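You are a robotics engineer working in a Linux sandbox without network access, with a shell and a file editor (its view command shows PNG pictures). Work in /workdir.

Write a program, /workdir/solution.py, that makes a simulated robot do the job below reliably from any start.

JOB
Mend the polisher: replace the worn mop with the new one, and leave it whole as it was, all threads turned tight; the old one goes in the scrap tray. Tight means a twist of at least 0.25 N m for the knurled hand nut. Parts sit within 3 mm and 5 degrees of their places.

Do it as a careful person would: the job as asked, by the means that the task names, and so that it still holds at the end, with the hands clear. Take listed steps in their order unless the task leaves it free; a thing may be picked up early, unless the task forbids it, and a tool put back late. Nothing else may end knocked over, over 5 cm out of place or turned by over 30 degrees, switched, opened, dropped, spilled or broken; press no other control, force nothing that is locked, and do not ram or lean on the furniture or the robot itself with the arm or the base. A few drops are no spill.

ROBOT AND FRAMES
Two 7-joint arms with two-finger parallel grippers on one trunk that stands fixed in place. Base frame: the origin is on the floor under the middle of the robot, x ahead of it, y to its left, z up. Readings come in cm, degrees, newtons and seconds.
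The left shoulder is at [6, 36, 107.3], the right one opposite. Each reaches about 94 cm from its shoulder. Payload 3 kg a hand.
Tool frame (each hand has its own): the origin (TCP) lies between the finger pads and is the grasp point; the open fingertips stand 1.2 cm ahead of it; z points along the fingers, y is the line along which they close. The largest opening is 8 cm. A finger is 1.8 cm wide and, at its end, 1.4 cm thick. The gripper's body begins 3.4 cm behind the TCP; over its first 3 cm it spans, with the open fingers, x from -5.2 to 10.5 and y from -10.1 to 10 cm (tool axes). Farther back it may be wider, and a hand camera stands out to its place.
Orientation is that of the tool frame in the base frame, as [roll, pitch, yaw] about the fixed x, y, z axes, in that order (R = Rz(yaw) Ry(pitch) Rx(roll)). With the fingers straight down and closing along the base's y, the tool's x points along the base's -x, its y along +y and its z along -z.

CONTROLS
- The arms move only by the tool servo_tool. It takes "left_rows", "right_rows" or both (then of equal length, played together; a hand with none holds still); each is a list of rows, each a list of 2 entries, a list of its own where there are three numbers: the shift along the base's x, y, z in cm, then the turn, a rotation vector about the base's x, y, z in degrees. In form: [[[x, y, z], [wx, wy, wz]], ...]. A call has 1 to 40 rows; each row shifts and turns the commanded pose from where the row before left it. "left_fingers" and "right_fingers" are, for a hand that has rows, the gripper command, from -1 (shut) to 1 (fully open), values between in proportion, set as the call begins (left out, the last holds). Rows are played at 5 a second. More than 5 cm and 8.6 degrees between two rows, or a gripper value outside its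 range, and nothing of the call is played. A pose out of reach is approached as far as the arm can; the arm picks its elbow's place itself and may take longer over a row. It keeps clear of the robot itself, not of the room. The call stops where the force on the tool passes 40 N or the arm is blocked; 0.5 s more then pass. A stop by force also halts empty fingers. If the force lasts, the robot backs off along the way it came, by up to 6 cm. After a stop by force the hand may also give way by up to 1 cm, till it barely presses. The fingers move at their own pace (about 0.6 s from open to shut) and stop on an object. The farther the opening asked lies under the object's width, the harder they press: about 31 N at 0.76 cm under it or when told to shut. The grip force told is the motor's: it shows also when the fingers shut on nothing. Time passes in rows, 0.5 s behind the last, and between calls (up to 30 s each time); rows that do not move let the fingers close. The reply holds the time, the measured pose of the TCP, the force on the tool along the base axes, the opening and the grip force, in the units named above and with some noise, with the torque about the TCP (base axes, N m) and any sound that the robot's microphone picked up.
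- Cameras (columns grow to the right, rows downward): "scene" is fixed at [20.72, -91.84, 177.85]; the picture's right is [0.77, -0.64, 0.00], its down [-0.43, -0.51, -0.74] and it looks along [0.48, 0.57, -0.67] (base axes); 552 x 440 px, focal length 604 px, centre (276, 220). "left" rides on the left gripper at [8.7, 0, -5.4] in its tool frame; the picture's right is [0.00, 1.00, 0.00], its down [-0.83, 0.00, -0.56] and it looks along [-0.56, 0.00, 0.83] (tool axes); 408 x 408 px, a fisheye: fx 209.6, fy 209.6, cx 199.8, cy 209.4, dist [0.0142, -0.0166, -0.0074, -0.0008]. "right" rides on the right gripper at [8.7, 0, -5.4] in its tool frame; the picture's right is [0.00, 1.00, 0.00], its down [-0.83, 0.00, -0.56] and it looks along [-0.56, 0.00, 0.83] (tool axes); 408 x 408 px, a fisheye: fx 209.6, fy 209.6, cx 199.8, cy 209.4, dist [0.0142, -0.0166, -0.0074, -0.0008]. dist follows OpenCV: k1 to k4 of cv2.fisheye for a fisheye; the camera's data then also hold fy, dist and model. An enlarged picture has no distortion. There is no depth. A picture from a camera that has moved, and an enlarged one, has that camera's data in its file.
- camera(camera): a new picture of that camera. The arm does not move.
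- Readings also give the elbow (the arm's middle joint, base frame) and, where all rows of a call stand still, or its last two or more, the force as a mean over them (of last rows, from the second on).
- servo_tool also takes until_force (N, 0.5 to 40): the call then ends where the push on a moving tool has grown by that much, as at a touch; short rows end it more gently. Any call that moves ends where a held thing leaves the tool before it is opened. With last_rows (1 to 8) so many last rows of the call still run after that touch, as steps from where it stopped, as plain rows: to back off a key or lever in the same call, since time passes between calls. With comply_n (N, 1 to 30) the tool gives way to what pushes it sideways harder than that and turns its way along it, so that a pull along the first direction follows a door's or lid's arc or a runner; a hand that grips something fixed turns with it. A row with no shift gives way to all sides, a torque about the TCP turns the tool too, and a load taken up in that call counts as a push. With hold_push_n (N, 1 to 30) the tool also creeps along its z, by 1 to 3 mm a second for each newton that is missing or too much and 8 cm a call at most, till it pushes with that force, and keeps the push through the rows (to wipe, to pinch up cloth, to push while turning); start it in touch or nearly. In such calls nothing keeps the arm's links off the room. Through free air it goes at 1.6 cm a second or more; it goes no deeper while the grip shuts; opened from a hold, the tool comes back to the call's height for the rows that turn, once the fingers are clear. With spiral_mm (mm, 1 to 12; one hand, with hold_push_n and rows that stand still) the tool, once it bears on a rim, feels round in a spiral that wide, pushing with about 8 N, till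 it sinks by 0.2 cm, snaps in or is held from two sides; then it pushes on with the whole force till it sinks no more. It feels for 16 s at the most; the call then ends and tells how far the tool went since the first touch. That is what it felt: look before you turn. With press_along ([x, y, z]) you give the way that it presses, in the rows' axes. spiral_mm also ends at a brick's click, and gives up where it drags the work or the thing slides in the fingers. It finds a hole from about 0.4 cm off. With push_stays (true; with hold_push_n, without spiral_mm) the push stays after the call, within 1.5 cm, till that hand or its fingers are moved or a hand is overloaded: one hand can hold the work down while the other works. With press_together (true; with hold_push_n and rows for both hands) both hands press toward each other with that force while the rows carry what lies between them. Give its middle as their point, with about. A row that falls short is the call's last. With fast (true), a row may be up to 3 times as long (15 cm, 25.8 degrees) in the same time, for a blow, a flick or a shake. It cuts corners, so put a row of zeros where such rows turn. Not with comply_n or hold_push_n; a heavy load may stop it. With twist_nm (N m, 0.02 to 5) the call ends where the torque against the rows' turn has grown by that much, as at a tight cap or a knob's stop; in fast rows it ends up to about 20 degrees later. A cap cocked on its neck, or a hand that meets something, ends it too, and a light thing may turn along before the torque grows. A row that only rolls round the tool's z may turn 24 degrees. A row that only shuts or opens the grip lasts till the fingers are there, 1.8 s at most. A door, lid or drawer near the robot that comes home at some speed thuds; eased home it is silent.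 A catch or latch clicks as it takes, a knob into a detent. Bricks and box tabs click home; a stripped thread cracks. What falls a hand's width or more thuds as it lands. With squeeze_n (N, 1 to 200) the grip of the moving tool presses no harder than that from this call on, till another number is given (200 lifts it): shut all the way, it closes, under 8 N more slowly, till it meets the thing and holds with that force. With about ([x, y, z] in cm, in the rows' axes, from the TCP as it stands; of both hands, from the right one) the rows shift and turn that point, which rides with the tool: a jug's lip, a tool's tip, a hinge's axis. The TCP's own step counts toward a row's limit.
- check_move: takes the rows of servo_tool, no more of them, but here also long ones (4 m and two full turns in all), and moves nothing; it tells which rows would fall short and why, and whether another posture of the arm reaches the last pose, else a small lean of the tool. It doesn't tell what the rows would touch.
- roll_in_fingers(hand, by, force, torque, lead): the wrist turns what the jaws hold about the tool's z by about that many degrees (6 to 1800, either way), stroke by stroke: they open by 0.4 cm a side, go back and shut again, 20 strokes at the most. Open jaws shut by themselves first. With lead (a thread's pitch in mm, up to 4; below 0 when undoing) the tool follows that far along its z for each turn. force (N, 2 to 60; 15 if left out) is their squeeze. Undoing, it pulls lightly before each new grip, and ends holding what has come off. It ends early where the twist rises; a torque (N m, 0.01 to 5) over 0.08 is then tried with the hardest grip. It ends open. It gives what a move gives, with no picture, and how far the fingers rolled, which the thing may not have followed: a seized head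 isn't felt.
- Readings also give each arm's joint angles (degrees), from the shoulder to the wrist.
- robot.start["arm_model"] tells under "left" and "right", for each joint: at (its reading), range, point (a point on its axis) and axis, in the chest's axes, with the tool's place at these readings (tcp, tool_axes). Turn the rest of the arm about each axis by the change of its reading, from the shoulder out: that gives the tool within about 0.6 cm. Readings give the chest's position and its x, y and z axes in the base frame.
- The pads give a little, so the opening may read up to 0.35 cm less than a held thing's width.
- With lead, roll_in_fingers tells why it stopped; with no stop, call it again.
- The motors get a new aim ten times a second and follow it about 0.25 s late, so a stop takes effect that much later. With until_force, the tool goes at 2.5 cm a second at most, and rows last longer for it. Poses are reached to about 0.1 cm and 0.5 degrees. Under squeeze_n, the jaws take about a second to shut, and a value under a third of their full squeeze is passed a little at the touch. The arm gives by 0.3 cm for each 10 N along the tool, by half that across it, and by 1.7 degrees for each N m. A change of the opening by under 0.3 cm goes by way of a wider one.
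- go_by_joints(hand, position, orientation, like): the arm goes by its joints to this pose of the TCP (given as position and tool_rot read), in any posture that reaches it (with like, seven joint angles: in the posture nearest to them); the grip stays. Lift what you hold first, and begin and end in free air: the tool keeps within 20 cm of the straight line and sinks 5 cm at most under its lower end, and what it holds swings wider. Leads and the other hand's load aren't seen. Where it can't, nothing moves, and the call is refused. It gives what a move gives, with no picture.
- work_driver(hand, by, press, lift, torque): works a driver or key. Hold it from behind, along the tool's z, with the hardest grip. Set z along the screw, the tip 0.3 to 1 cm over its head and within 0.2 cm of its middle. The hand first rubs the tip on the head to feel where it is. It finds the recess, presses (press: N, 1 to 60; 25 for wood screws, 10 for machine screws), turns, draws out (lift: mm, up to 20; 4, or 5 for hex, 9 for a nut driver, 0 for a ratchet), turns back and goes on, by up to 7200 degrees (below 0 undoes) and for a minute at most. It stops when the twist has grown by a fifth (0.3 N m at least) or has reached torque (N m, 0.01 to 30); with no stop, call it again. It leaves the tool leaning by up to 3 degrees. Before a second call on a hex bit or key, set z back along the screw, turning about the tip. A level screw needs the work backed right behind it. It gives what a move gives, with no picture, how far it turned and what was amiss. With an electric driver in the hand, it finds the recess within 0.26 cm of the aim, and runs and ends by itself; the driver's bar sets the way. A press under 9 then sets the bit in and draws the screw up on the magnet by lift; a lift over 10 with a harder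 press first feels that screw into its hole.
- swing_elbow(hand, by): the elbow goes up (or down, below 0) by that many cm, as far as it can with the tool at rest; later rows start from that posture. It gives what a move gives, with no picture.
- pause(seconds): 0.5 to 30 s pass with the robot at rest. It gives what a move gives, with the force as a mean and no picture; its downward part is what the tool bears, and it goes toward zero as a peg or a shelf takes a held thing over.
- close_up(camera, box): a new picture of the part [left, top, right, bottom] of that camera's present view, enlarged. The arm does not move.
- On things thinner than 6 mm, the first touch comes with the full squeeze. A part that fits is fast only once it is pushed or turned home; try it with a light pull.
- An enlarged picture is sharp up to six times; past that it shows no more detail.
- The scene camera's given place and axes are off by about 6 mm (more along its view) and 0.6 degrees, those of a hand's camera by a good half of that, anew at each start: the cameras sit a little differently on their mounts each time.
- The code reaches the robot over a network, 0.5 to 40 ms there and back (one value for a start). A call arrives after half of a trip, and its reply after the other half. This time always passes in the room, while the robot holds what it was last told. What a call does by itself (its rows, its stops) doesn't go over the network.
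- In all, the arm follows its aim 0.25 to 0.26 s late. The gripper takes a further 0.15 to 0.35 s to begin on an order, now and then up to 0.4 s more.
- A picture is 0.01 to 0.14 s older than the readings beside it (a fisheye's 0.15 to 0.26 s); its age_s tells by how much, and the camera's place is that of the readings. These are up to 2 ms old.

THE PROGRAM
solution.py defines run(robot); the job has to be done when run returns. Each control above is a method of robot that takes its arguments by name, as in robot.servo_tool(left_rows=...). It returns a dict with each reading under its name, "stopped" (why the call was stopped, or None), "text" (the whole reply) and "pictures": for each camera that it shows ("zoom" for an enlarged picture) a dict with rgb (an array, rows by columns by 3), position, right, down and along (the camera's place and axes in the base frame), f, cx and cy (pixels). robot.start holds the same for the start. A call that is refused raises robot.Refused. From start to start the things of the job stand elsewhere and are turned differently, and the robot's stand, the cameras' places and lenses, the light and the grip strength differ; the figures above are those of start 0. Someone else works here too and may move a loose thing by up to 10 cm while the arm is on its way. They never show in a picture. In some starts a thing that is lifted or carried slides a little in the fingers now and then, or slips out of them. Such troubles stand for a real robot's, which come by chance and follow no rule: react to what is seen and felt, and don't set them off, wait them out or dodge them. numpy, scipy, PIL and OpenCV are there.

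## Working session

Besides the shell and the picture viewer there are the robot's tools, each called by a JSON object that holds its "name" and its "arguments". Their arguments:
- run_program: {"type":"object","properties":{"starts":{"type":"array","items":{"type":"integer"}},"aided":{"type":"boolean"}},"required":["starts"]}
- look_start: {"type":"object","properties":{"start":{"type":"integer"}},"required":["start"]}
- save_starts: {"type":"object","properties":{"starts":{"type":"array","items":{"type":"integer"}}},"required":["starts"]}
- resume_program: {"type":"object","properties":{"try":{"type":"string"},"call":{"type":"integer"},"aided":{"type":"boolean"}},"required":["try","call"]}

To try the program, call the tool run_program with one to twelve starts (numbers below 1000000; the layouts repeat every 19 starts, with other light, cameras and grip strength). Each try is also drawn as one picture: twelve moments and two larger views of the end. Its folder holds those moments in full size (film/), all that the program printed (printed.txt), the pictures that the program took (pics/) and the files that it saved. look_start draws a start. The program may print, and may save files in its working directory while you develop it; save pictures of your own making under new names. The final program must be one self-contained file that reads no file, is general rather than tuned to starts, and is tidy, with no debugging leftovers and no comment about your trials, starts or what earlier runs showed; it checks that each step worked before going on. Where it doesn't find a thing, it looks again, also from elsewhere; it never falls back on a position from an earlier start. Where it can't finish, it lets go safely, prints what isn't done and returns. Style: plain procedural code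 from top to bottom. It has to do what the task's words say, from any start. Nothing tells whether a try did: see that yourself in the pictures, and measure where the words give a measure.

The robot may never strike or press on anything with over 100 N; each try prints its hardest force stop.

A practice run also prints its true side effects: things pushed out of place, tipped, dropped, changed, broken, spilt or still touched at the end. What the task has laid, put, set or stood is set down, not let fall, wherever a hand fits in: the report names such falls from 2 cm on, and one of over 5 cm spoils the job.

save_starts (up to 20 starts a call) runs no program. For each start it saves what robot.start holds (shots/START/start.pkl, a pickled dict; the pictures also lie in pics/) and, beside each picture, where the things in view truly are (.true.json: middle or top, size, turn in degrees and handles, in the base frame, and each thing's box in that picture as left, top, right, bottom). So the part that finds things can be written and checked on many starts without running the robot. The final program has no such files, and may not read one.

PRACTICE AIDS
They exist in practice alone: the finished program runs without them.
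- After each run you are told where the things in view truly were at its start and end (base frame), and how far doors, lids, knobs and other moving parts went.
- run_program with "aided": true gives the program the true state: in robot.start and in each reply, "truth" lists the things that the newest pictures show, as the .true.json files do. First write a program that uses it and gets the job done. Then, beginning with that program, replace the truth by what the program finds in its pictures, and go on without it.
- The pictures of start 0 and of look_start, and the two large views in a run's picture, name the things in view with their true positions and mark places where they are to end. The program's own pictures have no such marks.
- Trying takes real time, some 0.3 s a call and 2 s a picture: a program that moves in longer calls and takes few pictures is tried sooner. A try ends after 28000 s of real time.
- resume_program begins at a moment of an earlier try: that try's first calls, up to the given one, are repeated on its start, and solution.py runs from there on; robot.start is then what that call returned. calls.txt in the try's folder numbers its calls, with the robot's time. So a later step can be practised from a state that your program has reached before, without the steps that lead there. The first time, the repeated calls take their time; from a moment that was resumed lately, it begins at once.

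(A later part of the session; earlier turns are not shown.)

View /workdir/m1.png

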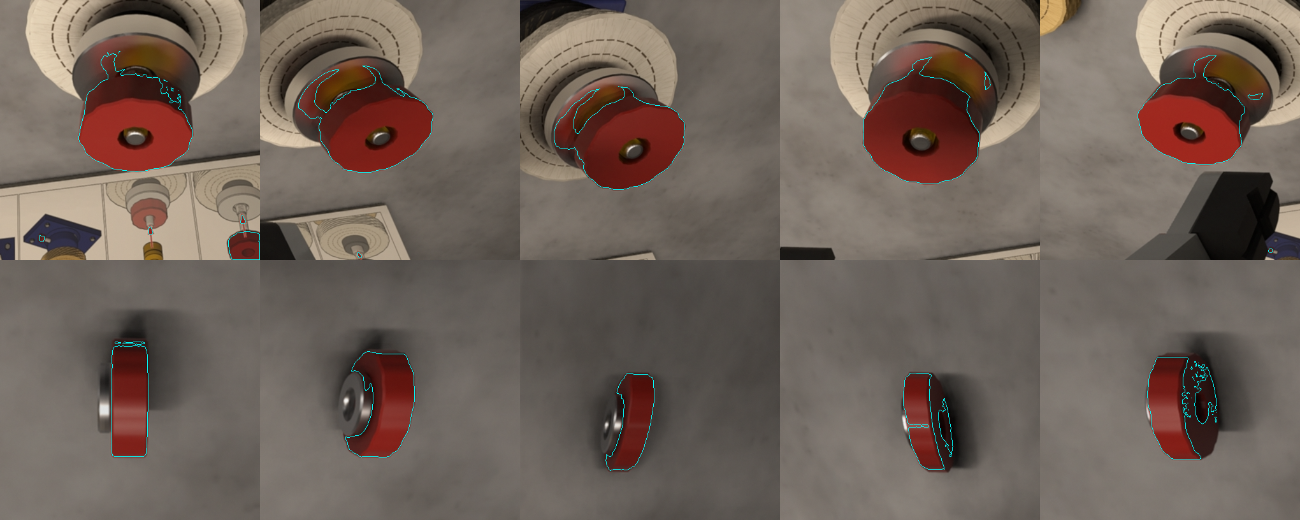

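```bash
cd /workdir && ls && cat src/a_head.py src/b_move.py
```

```text
__pycache__
base.py
cap.sh
dev.sh
e1.py
e10.py
e2.py
e3.py
e4.py
e5.py
e6.py
e7.py
e8.py
e9.py
ev.sh
final.sh
g1.py
g2.py
g3.py
g4.py
g5.py
g6.py
g7.py
kin.py
lib.py
m1.png
mk.sh
mont.py
per.py
pics
runs
rv.sh
shots
solution.py
src
src_v1
src_v2
start0
t1.py
tl.sh
"""Mend the polisher: strip its spindle, scrap the worn mop, and build it up again with the new one.

Lengths are in cm, angles in degrees. A part's place is the middle of its underside.
"""
from itertools import combinations

import cv2
import numpy as np
from scipy.optimize import least_squares
from scipy.spatial.transform import Rotation

UP = np.array([0.0, 0.0, 1.0])
STILL = [[0, 0, 0], [0, 0, 0]]
SHOULDER = {'left': np.array([6.0, 36.0]), 'right': np.array([6.0, -36.0])}
PARKED = {'left': np.array([45.0, 36.0, 110.0]), 'right': np.array([45.0, -36.0, 110.0])}

# seat:   height of the underside over the table when on the spindle
# aside:  where, from the spindle, the part is best laid down
# grip:   height of the lowest finger corner over the underside
# lean:   tilt of the fingers that keeps the palm off the spindle
# width:  the fingers' opening when they hold it
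# face:   a circle on its top (radius, height)
# colour: of that circle against the table, in logs (least and most brightness, red over green, green over blue)
# rings:  circles that show on it (radius, height, look)
# hull:   circles that span it (radius, height), for the bright small parts, which may fall on their side
MOP = dict(radius=5.0, height=3.2, grip=2.2, width=3.45, face=(3.45, 2.0),
           rings=[(4.97, 2.0, 'edge'), (1.8, 3.2, 'edge'), (3.1, 2.0, 'dark'), (3.8, 2.0, 'dark')])
PARTS = {
    'end cap': dict(radius=1.1, height=1.9, seat=17.5, aside=(-11, -15), grip=0.25, lean=0, width=2.12,
                    face=(0.5, 1.6), colour=(-1.7, 0.4, 0.2, 1.25),
                    rings=[(1.08, 1.55, 'edge'), (1.08, 0.05, 'edge')], hull=[(1.05, 0), (1.05, 1.45), (0.62, 1.85)]),
    'hand nut': dict(radius=2.2, height=1.8, seat=15.6, aside=(-12, 7), grip=0.3, lean=0, width=4.3,
                     face=(1.6, 1.8), colour=(-2.0, 0.0, 0.9, 0.15),
                     rings=[(2.15, 1.75, 'edge'), (2.15, 0.05, 'edge')], hull=[(2.17, 0), (2.17, 1.8)]),
    'clamp flange': dict(radius=2.7, height=1.2, seat=14.4, aside=(-16, -4), grip=0.25, lean=0, width=5.33,
                         face=(1.8, 1.2), colour=(-1.2, 0.4, 0.0, 0.0),
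                         rings=[(2.7, 1.15, 'edge'), (2.7, 0.05, 'edge'), (0.9, 1.2, 'edge')]),
    'cotton mop': dict(MOP, seat=11.2, aside=(1, -42), lean=50, colour=(0.0, 0.9, 0.03, 0.06)),
    'spacer': dict(radius=1.6, height=2.0, seat=9.2, aside=(-9, -30), grip=0.8, lean=50, width=3.05,
                   face=(1.25, 2.0), colour=(-1.1, 0.2, -0.45, 0.37),
                   rings=[(1.6, 2.0, 'edge'), (0.9, 2.0, 'edge')], hull=[(1.6, 0), (1.6, 2.0)]),
    'worn mop': dict(MOP, seat=6.0, aside=(-6, 22), lean=60, face=(4.2, 2.0), colour=(-2.3, -0.7, 0.04, 0.04),
                     rings=[(4.93, 2.0, 'edge'), (1.75, 3.2, 'edge'), (2.4, 2.0, 'light')]),
    'new mop': dict(MOP, seat=6.0, aside=(-2, -18), lean=60, colour=(-0.4, 0.7, 0.16, 0.39)),
}
OLD_STACK = ('end cap', 'hand nut', 'clamp flange', 'cotton mop', 'spacer', 'worn mop')
NEW_STACK = ('new mop', 'spacer', 'cotton mop', 'clamp flange', 'hand nut', 'end cap')
TABLE_COLOUR = (-0.7, 0.3, 0.0, 0.0)
TRAY_COLOUR = (-1.5, -0.2, 0.85, 0.16)
TRAY_SIDE, TRAY_FLOOR, TRAY_RIM = 13.4, 0.4, 2.1
SPINDLE_TIP, THREAD_TOP, TRAVEL = 18.7, 16.6, 24.5  # heights over the table
PITCH_MM = 1.75
NUT_TWIST = 0.33  # N m, a third more than counts as tight
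FINGER_ROOM = 1.2  # on each side of a part, before the fingers shut

# Points on the outside of a hand's body and wrist, in the tool frame.
HAND_OUTLINE = np.array(
    [(x, y, z) for x, z in ((-1.5, -3.2), (1.5, -3.2), (-2.6, -6), (-2.6, -9), (2.6, -9))
     for y in np.arange(-10, 10.1, 2.5)]
    + [(x, y, z) for x, z in ((-5.2, -4.4), (-5.2, -8.2), (9.3, -4.6), (11, -6.7)) for y in (-1.7, 1.7)]
    + [(x, y, z) for x, y in ((-5, 0), (0, 5), (0, -5), (5, 0)) for z in range(-11, -28, -4)])

# What is known so far: the last readings, the cameras, the table, the places of the things.
state = {}


# ---------------------------------------------------------------- moving the hands

def pose(hand):
    reading = state['reading']
    return (np.array(reading[hand + '_position'], float),
            Rotation.from_euler('xyz', reading[hand + '_tool_rot'], degrees=True))


def force(hand):
    reading = state['reading']
    return np.array(reading.get(hand + '_mean force', reading[hand + '_wrist_force']), float)


def opening(hand):
    return state['reading'][hand + '_grip_width']


def tool_turn(heading, lean=0):
    """Fingers down, then leaned toward the heading; the hand's camera is on the heading's side."""
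    return Rotation.from_euler('xyz', [180, -lean, heading], degrees=True)


def heading_of(turn):
    return turn.as_euler('xyz', degrees=True)[2] % 360


def at_height(place, height):
    """The point over a place at that height above the table."""
    return np.array([place[0], place[1], state['base'][2] + height])


def height_of(point):
    return point[2] - state['base'][2]


def seat(name):
    return at_height(state['base'], PARTS[name]['seat'])


def apart(point, other):
    """The level distance between points."""
    return np.linalg.norm(point[..., :2] - other[..., :2], axis=-1)


def on_spindle(name):
    return apart(state['places'][name], state['base']) < 1.0


def direction(vector):
    return np.degrees(np.arctan2(vector[1], vector[0]))


def play(robot, hand, rows, **options):
    """Play the rows, in as many calls as it takes. True if nothing stopped them."""
    for first in range(0, len(rows), 40):
        state['reading'] = robot.servo_tool(**{hand + '_rows': rows[first:first + 40]}, **options)
        if state['reading']['stopped']:
            return False
    return True


def row(shift=(0, 0, 0), turn=(0, 0, 0)):
    return [[float(v) for v in shift], [float(v) for v in turn]]


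def rows_to(hand, position, turn, step):
    """Rows from the present pose to another. They never turn through heading 0, which would wind the wrist up."""
    here, present = pose(hand)
    spin, change = (turn * present.inv()).as_rotvec(degrees=True), heading_of(turn) - heading_of(present)
    if abs(change) > 120 and change * spin[2] < 0 and np.linalg.norm(spin) > 20:
        spin *= 1 - 360 / np.linalg.norm(spin)
    count = int(max(np.linalg.norm(position - here), np.linalg.norm(spin) / 2) // step) + 1
    return [row((position - here) / count, spin / count)] * count


def move(robot, hand, position, turn=None, step=4.0, **options):
    """Go straight to a pose. True if the hand gets there."""
    rows = rows_to(hand, position, pose(hand)[1] if turn is None else turn, step)
    done = play(robot, hand, rows + [STILL], **options)
    trace('fell short', position, pose(hand)[0]) if done and np.linalg.norm(pose(hand)[0] - position) > 1 else None
    return done and np.linalg.norm(pose(hand)[0] - position) < 1.5


def move_exactly(robot, hand, position, turn, step=4.0, **options):
    return (move(robot, hand, position, turn, step, **options)
            and move(robot, hand, position, turn, step, **options))


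def travel(robot, hand, position, turn, step=4.0, height=TRAVEL):
    """Go up, across at a safe height, and down to a pose."""
    here = pose(hand)[0]
    if apart(position, here) > 2.5 or (turn * pose(hand)[1].inv()).magnitude() > 0.2:
        level = max(state['base'][2] + height, position[2])
        if here[2] < level - 0.5 and not move(robot, hand, np.r_[here[:2], level], None, step):
            return False
        if not move(robot, hand, np.r_[position[:2], level], turn, step):
            return False
    return move_exactly(robot, hand, position, turn, step)


def in_reach(robot, hand, position, turn):
    """Whether the hand can travel to a pose."""
    if not 4 < heading_of(turn) < 356:
        return False
    here = pose(hand)[0]
    level = max(state['base'][2] + TRAVEL, position[2])
    across = rows_to(hand, np.r_[position[:2], here[2]], turn, 15)
    rows = [row((level - here[2]) * UP)] + across + [row((position[2] - level) * UP)]
    return 'every row is in reach' in robot.check_move(**{hand + '_rows': rows})['text']


def park(robot, hand):
    if np.linalg.norm(pose(hand)[0] - PARKED[hand]) > 2:
        travel(robot, hand, PARKED[hand], tool_turn(180))


def make_way(robot, hand):
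    """Get the other hand out of this one's way."""
    park(robot, 'left' if hand == 'right' else 'right')


def hover(robot, hand, xy):
    """Bring an upright hand over a point, or as near to it as the arm reaches."""
    make_way(robot, hand)
    out = np.array(xy[:2]) - SHOULDER[hand]
    travel(robot, hand, at_height(SHOULDER[hand] + out * min(1, 75 / np.linalg.norm(out)), TRAVEL + 2),
           tool_turn(180))


def open_fingers(robot, hand, width=8.0):
    play(robot, hand, [STILL] * 4, **{hand + '_fingers': min(width / 4 - 1, 1.0)})


def shut_fingers(robot, hand):
    play(robot, hand, [STILL] * 7, **{hand + '_fingers': -1.0})


def unwind_wrist(robot, hand, angle):
    """Roll the upright hand back until its last joint reads the angle."""
    spin = state['reading'][hand + '_joint angles'][6] - angle
    count = int(abs(spin) // 8) + 1
    play(robot, hand, [row(turn=spin / count * UP)] * count)
```

```bash
cd /workdir && cat src/c_see.py
```

```text
# ---------------------------------------------------------------- pictures

def axes_of(view):
    return np.array([view['right'], view['down'], view['along']], float)


def project(view, points):
    """Pixels of points (any shape ending in 3) in a pinhole or fisheye picture."""
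    local = (points - np.array(view['position'])) @ axes_of(view).T
    if view.get('model') == 'fisheye':
        off_axis = np.hypot(local[..., 0], local[..., 1]) + 1e-9
        angle = np.minimum(np.arctan2(off_axis, local[..., 2]), 1.3)
        scale = angle * np.polyval([*view['dist'][::-1], 1], angle ** 2) / off_axis
    else:
        scale = 1 / np.maximum(local[..., 2], 1e-3)
    return np.stack([view['cx'] + view['f'] * local[..., 0] * scale,
                     view['cy'] + view.get('fy', view['f']) * local[..., 1] * scale], -1)


def sight_line(view, pixel):
    """Direction, in the base frame, of a fisheye picture's pixel."""
    flat = (np.array(pixel) - [view['cx'], view['cy']]) / [view['f'], view['fy']]
    bent = angle = np.linalg.norm(flat) + 1e-9
    for _ in range(10):
        angle = bent / np.polyval([*view['dist'][::-1], 1], angle ** 2)
    return np.r_[flat / bent * np.sin(angle), np.cos(angle)] @ axes_of(view)


def in_view(view, points):
    """Which points lie well inside a wide picture."""
    sights = points - view['position']
    pixels = project(view, points)
    return ((sights @ view['along'] > 0.5 * np.linalg.norm(sights, axis=-1))
            & (pixels > 3).all(-1) & (pixels < np.array(view['rgb'].shape[1::-1]) - 4).all(-1))


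def sample(view, image, points):
    """The image's three channels where the points show."""
    pixels = project(view, points).astype(np.float32).reshape(-1, 2)
    grid = np.pad(pixels, ((0, -len(pixels) % 1024), (0, 0))).reshape(-1, 1024, 2)
    values = cv2.remap(image, grid[..., 0], grid[..., 1], cv2.INTER_LINEAR, borderMode=cv2.BORDER_REPLICATE)
    return values.reshape(-1, 3)[:len(pixels)].reshape(points.shape)


def remounted(view, error):
    """The view with its camera shifted and turned by a mounting error (in the camera's axes)."""
    axes = Rotation.from_rotvec(error[3:]).as_matrix().T @ axes_of(view)
    return dict(view, position=np.array(view['position']) + error[:3] @ axes_of(view),
                right=axes[0], down=axes[1], along=axes[2])


def developed(hand, picture):
    """A picture with its camera's error taken out, and its log colours against the table's."""
    log = np.log(picture['rgb'].astype(np.float32) + 8)
    if hand not in state['table colour']:
        state['table colour'][hand] = np.median(log[100:250, 100:300].reshape(-1, 3), axis=0)
    return dict(remounted(picture, state['mount error'][hand]), log=log - state['table colour'][hand])


def look(robot, hand):
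    return developed(hand, robot.camera(camera=hand)['pictures'][hand])


def present_camera(hand):
    """A hand's camera as it stands now."""
    here, turn = pose(hand)
    lens, offset, axes = state['camera'][hand]
    right, down, along = turn.apply(axes)
    return remounted(dict(lens, position=here + turn.apply(offset), right=right, down=down, along=along),
                     state['mount error'][hand])


def look_closely(robot, hand, point, radius):
    """An enlarged picture of what lies within the radius of a point."""
    view = present_camera(hand)
    size = min(view['rgb'].shape[:2])
    half = min(view['f'] * np.arctan(radius / np.linalg.norm(point - view['position'])), 0.35 * size)
    middle = np.clip(project(view, point), half, size - half)
    box = [int(v) for v in (*(middle - half), *(middle + half))]
    return developed(hand, robot.close_up(camera=hand, box=box)['pictures']['zoom'])


def circle(radius, height, count):
    angles = np.arange(count) * 2 * np.pi / count
    return np.stack([radius * np.cos(angles), radius * np.sin(angles), np.full(count, height)], -1)


def level_grid(middle, reach, step):
    ticks = np.arange(-round(reach / step), round(reach / step) + 1) * step
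    return middle + np.stack(np.meshgrid(ticks, ticks, [0], indexing='ij'), -1)[:, :, 0]


def likeness(log, colour):
    """How much log colours look like a colour, from 0 to 1. Shadow may darken and dull it."""
    brightness, hue, wanted = log.mean(-1), -np.diff(log, axis=-1), np.array(colour[2:])
    shade = (brightness - np.clip(brightness, *colour[:2])) / 0.25
    strength = np.clip(hue @ wanted / (wanted @ wanted + 1e-6), 0.7, 1.15)
    tint = np.linalg.norm(hue - strength[..., None] * wanted, axis=-1) / (0.08 + 0.1 * np.linalg.norm(wanted))
    return np.exp(-0.5 * (shade ** 2 + tint ** 2))


def colour_scores(view, name, places):
    part = PARTS[name]
    return likeness(sample(view, view['log'], places[:, None] + circle(*part['face'], 12)), part['colour']).mean(1)


def ring_scores(view, rings, places, spread, count):
    """How clearly the rings show for each of the places, from 0 to 1."""
    distance = np.linalg.norm(places.mean(0) - view['position'])
    image = cv2.GaussianBlur(view['log'], (0, 0), max(0.6, 0.4 * spread * view['f'] / distance))
    total = 0
    for radius, height, kind in rings:
        inner, outer = (sample(view, image, places[:, None] + circle(radius + side, height, count))
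                        for side in (-spread, spread))
        if kind == 'edge':
            contrast = np.abs(inner - outer).mean(-1)
        else:
            line = sample(view, image, places[:, None] + circle(radius, height, count))
            sign = 2 if kind == 'dark' else -2
            contrast = np.minimum(sign * (inner - line).mean(-1), sign * (outer - line).mean(-1)).clip(0)
        total = total + (contrast / (contrast + 0.2)).mean(1)
    return total / len(rings)


def fit_rings(view, rings, guess, reach, depth=0.0):
    """The place within reach of the guess (and within depth along the line of sight) where the
    rings show best, and how clearly they show there."""
    place = np.array(guess, float)
    sight = (place - view['position']) / np.linalg.norm(place - view['position'])
    for spread, side, step, deep, deep_step, count in ((0.24, reach, 0.12, depth, 0.5, 40),
                                                       (0.14, 0.15, 0.05, 0.6, 0.2, 90),
                                                       (0.09, 0.06, 0.02, 0.24, 0.08, 180)):
        layers = np.arange(-deep, deep + 1e-6, deep_step) if depth else np.zeros(1)
        places = (level_grid(place, side, step).reshape(-1, 1, 3) + layers[:, None] * sight).reshape(-1, 3)
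        scores = ring_scores(view, rings, places, spread, count)
        place = places[scores.argmax()]
    return place, scores.max()


def measure(robot, hand, name, guess, reach, depth=0.0, least=0.3):
    """The exact place of a part that stands near the guess, or None if it does not show there."""
    part = PARTS[name]
    view = look_closely(robot, hand, guess + part['height'] / 2 * UP, part['radius'] + reach + 0.8)
    place, clearness = fit_rings(view, part['rings'], guess, reach, depth)
    colour = colour_scores(view, name, place[None])[0]
    trace('measure', name, place, place - guess, clearness, colour)
    return place if min(clearness, colour) > least else None


def spot(view, name, near, reach):
    """The likeliest place of a part standing on the table in a wide view, and its score."""
    part = PARTS[name]
    places = level_grid(near, reach, 0.3).reshape(-1, 3)
    places = places[in_view(view, places)]
    colour = colour_scores(view, name, places) if len(places) else np.zeros(0)
    places, colour = places[colour > 0.3], colour[colour > 0.3]
    if not len(places):
        return near, 0.0
    edges = [ring for ring in part['rings'] if ring[2] == 'edge']
    scores = colour * ring_scores(view, edges, places, 0.3, 24)
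    trace('spot', name, places[scores.argmax()], scores.max())
    return places[scores.argmax()], scores.max()


def spot_tray(view):
    """The middle of the tray's floor in a wide view, or None."""
    grid = level_grid(at_height(view['position'] + [20, 0, 0], TRAY_RIM), 40, 0.2)
    red = (likeness(sample(view, view['log'], grid), TRAY_COLOUR) > 0.2).astype(np.uint8)
    red = cv2.morphologyEx(red, cv2.MORPH_CLOSE, np.ones((7, 7), np.uint8))
    for outline in cv2.findContours(red, cv2.RETR_EXTERNAL, cv2.CHAIN_APPROX_SIMPLE)[0]:
        corners = grid[0, 0, :2] + 0.2 * cv2.boxPoints(cv2.minAreaRect(outline))[:, ::-1]
        middle, sides = corners.mean(0), np.diff(corners[:3], axis=0)
        lengths = np.linalg.norm(sides, axis=1)
        if np.all(np.abs(lengths - TRAY_SIDE - 0.7) < 2):
            # The near walls widen the outline; its far edges are the true rim.
            away = np.sign(sides @ (middle - view['position'][:2]))
            return at_height(middle + away * (lengths - TRAY_SIDE) / (2 * lengths) @ sides, TRAY_FLOOR)
    return None


def tinted(view, name):
    """The pixels that have a bright part's hue, lit or shaded."""
    hue, wanted = -np.diff(cv2.blur(view['log'], (3, 3)), axis=-1), np.array(PARTS[name]['colour'][2:])
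    strength = hue @ wanted / (wanted @ wanted)
    off = np.linalg.norm(hue - strength[..., None] * wanted, axis=-1) / np.linalg.norm(wanted)
    return ((strength > 0.55) & (off < 0.35 * strength)).astype(np.uint8)


def triangulate(views, name):
    """The points where patches of a bright part's hue and size, seen in two wide views, meet."""
    sights, points = [], []
    for view in views:
        _, _, boxes, middles = cv2.connectedComponentsWithStats(tinted(view, name))
        sights += [(view['position'], sight_line(view, middles[i]), np.sqrt(boxes[i, 4] / np.pi) / view['f'])
                   for i in np.argsort(-boxes[1:, 4])[:8] + 1 if boxes[i, 4] >= 20]
    for (start, line, size), (other_start, other_line, other_size) in combinations(sights, 2):
        lines = np.c_[line, -other_line]
        lengths = np.linalg.lstsq(lines, other_start - start, rcond=None)[0]
        miss = np.linalg.norm(start + lines @ lengths - other_start)
        sizes = lengths * [size, other_size] / PARTS[name]['radius']
        if miss < 1.2 and line @ other_line < 0.98 and 0.55 < sizes.min() and sizes.max() < 1.6:
            points.append((miss, start + lengths[0] * line))
    return [point for _, point in sorted(points, key=lambda found: found[0])]


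def spot_polisher(views):
    """The table point under the spindle, known by a yellow cap over a red nut and a white mop; or None."""
    best, best_score = None, 0.1
    for point in triangulate(views, 'end cap'):
        base = point - (PARTS['end cap']['seat'] + 1.2) * UP
        score = np.prod([np.sort([colour_scores(view, name, (base + PARTS[name]['seat'] * UP)[None])[0]
                                  for view in views])[-2:].mean() for name in ('hand nut', 'cotton mop')])
        trace('polisher', base, score)
        if score > best_score:
            best, best_score = base, score
    return best


def shows_bore(views, top):
    """Whether the middle of the cap's upper face is dark, as it is when the cap stands on its head."""
    return np.median([sample(view, view['log'], top + circle(0.33, 0, 16)).mean()
                      - sample(view, view['log'], top + circle(0.8, 0, 16)).mean() for view in views]) < -0.3


def fit_hull(views, name, guess):
    """The middle and the axis (toward its top) of a bright part that stands or lies, from its outline
    in several enlarged pictures; None if the outlines are not that part's."""
    part, around = PARTS[name], circle(1, 0, 24)[:, :2].T
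    hull = np.concatenate([circle(radius, height - part['height'] / 2, 24) for radius, height in part['hull']])
    outlines = []
    for view in views:
        patches = cv2.findContours(tinted(view, name), cv2.RETR_EXTERNAL, cv2.CHAIN_APPROX_SIMPLE)[0]
        scale = view['f'] / np.linalg.norm(guess - view['position'])
        patches = [patch[:, 0] for patch in patches if cv2.contourArea(patch) > 0.2 * (scale * part['radius']) ** 2]
        if patches:
            outlines.append((view, (np.concatenate(patches) @ around).max(0), scale))
    if len(outlines) < 3:
        return None

    def turned(tilt, heading):
        return Rotation.from_euler('yz', [tilt, heading])

    def misfits(unknowns, tilt):
        """The outlines' shapes count for more than their places, which share the camera's errors."""
        points = unknowns[:3] + turned(tilt, unknowns[3]).apply(hull)
        errors = np.array([((project(view, points) @ around).max(0) - reach) / scale
                           for view, reach, scale in outlines])
        return (errors - 0.75 * errors @ np.linalg.pinv(around) @ around).ravel()

    starts = [(0, 0), (np.pi, 0)] + [(np.pi / 2, heading) for heading in np.arange(8) * np.pi / 4]
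    fits = [(least_squares(misfits, np.r_[guess, heading], loss='cauchy', f_scale=0.05, args=(tilt,)), tilt)
            for tilt, heading in starts]
    fit, tilt = min(fits[:1] + fits[2:], key=lambda found: found[0].cost)
    if tilt == 0 and name == 'end cap' and shows_bore(views, fits[1][0].x[:3] + part['height'] / 2 * UP):
        fit, tilt = fits[1]
    trace('hull', name, fit.x, tilt, np.median(np.abs(fit.fun)), np.array([f.cost for f, _ in fits]) * 10)
    if np.median(np.abs(fit.fun)) > 0.08:
        return None
    return fit.x[:3], turned(tilt, fit.x[3]).apply(UP)


def calibrate(robot, hand, name, guess, height_doubt, stations):
    """Look at one part from several sides; solve for its place and the camera's mounting error."""
    rings = [ring for ring in PARTS[name]['rings'] if ring[0] > 2]
    state['mount error'][hand] = np.zeros(6)
    sightings = []
    for heading, lean, height in stations:
        move(robot, hand, guess + height * UP, tool_turn(heading, lean))
        play(robot, hand, [STILL] * 2)
        view = look_closely(robot, hand, guess + 2 * UP, 7.0)
        place, clearness = fit_rings(view, rings, guess, 2.0, 2.0)
        trace('calibrate', place, clearness)
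        if clearness > 0.15:
            sightings.append((view, axes_of(view) @ (place - view['position'])))

    def misfits(unknowns):
        out = [unknowns[:3] / 0.3, unknowns[3:6] / 0.007, (unknowns[8:] - guess[2]) / height_doubt]
        for view, seen in sightings:
            camera = remounted(view, unknowns[:6])
            error = axes_of(camera) @ (unknowns[6:] - camera['position']) - seen
            along = error @ seen / (seen @ seen) * seen
            out.append((error - along) / 0.02 + along / 0.1)
        return np.concatenate(out)

    solved = least_squares(misfits, np.r_[np.zeros(6), guess], loss='soft_l1')
    agreeing = np.sum(np.linalg.norm(solved.fun[7:].reshape(-1, 3), axis=1) < 5)
    trace('calibrated', solved.x, np.linalg.norm(solved.fun[7:].reshape(-1, 3), axis=1))
    if agreeing < len(stations) - 1:
        return None
    state['mount error'][hand] = solved.x[:6]
    return solved.x[6:]


def map_table(views):
    """Find the bare table (the largest smooth patch of each view) and what stands tall on it."""
    grid = level_grid(state['base'], 60, 0.5)
    bare = np.zeros(grid.shape[:2], np.uint8)
    for view in views:
        flat = cv2.GaussianBlur(sample(view, view['log'], grid), (0, 0), 0.8)
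        slope = np.hypot(*np.gradient(flat, axis=(0, 1))).max(-1)
        smooth = (slope < 0.06) & (likeness(flat, TABLE_COLOUR) > 0.4) & in_view(view, grid)
        smooth = cv2.morphologyEx(smooth.astype(np.uint8), cv2.MORPH_OPEN, np.ones((5, 5), np.uint8))
        _, labels, boxes, _ = cv2.connectedComponentsWithStats(smooth, connectivity=4)
        if len(boxes) > 1:
            bare |= labels == boxes[1:, 4].argmax() + 1
    bare = cv2.morphologyEx(bare, cv2.MORPH_CLOSE, np.ones((3, 3), np.uint8))
    table = cv2.fillConvexPoly(np.zeros_like(bare), cv2.convexHull(cv2.findNonZero(bare)), 1)
    room = cv2.distanceTransform(bare, cv2.DIST_L2, 5) * 0.5
    standing = (cv2.distanceTransform(table, cv2.DIST_L2, 5) > 8) & (bare == 0)
    for place, radius in [(state['base'], 11), (state['tray'], 13), (state['places']['new mop'], 8)]:
        standing &= apart(grid, place) > radius
    state['tall'] = grid[::2, ::2][standing[::2, ::2]]
    state['bare'] = np.c_[grid[::4, ::4].reshape(-1, 3), room[::4, ::4].ravel()]
```

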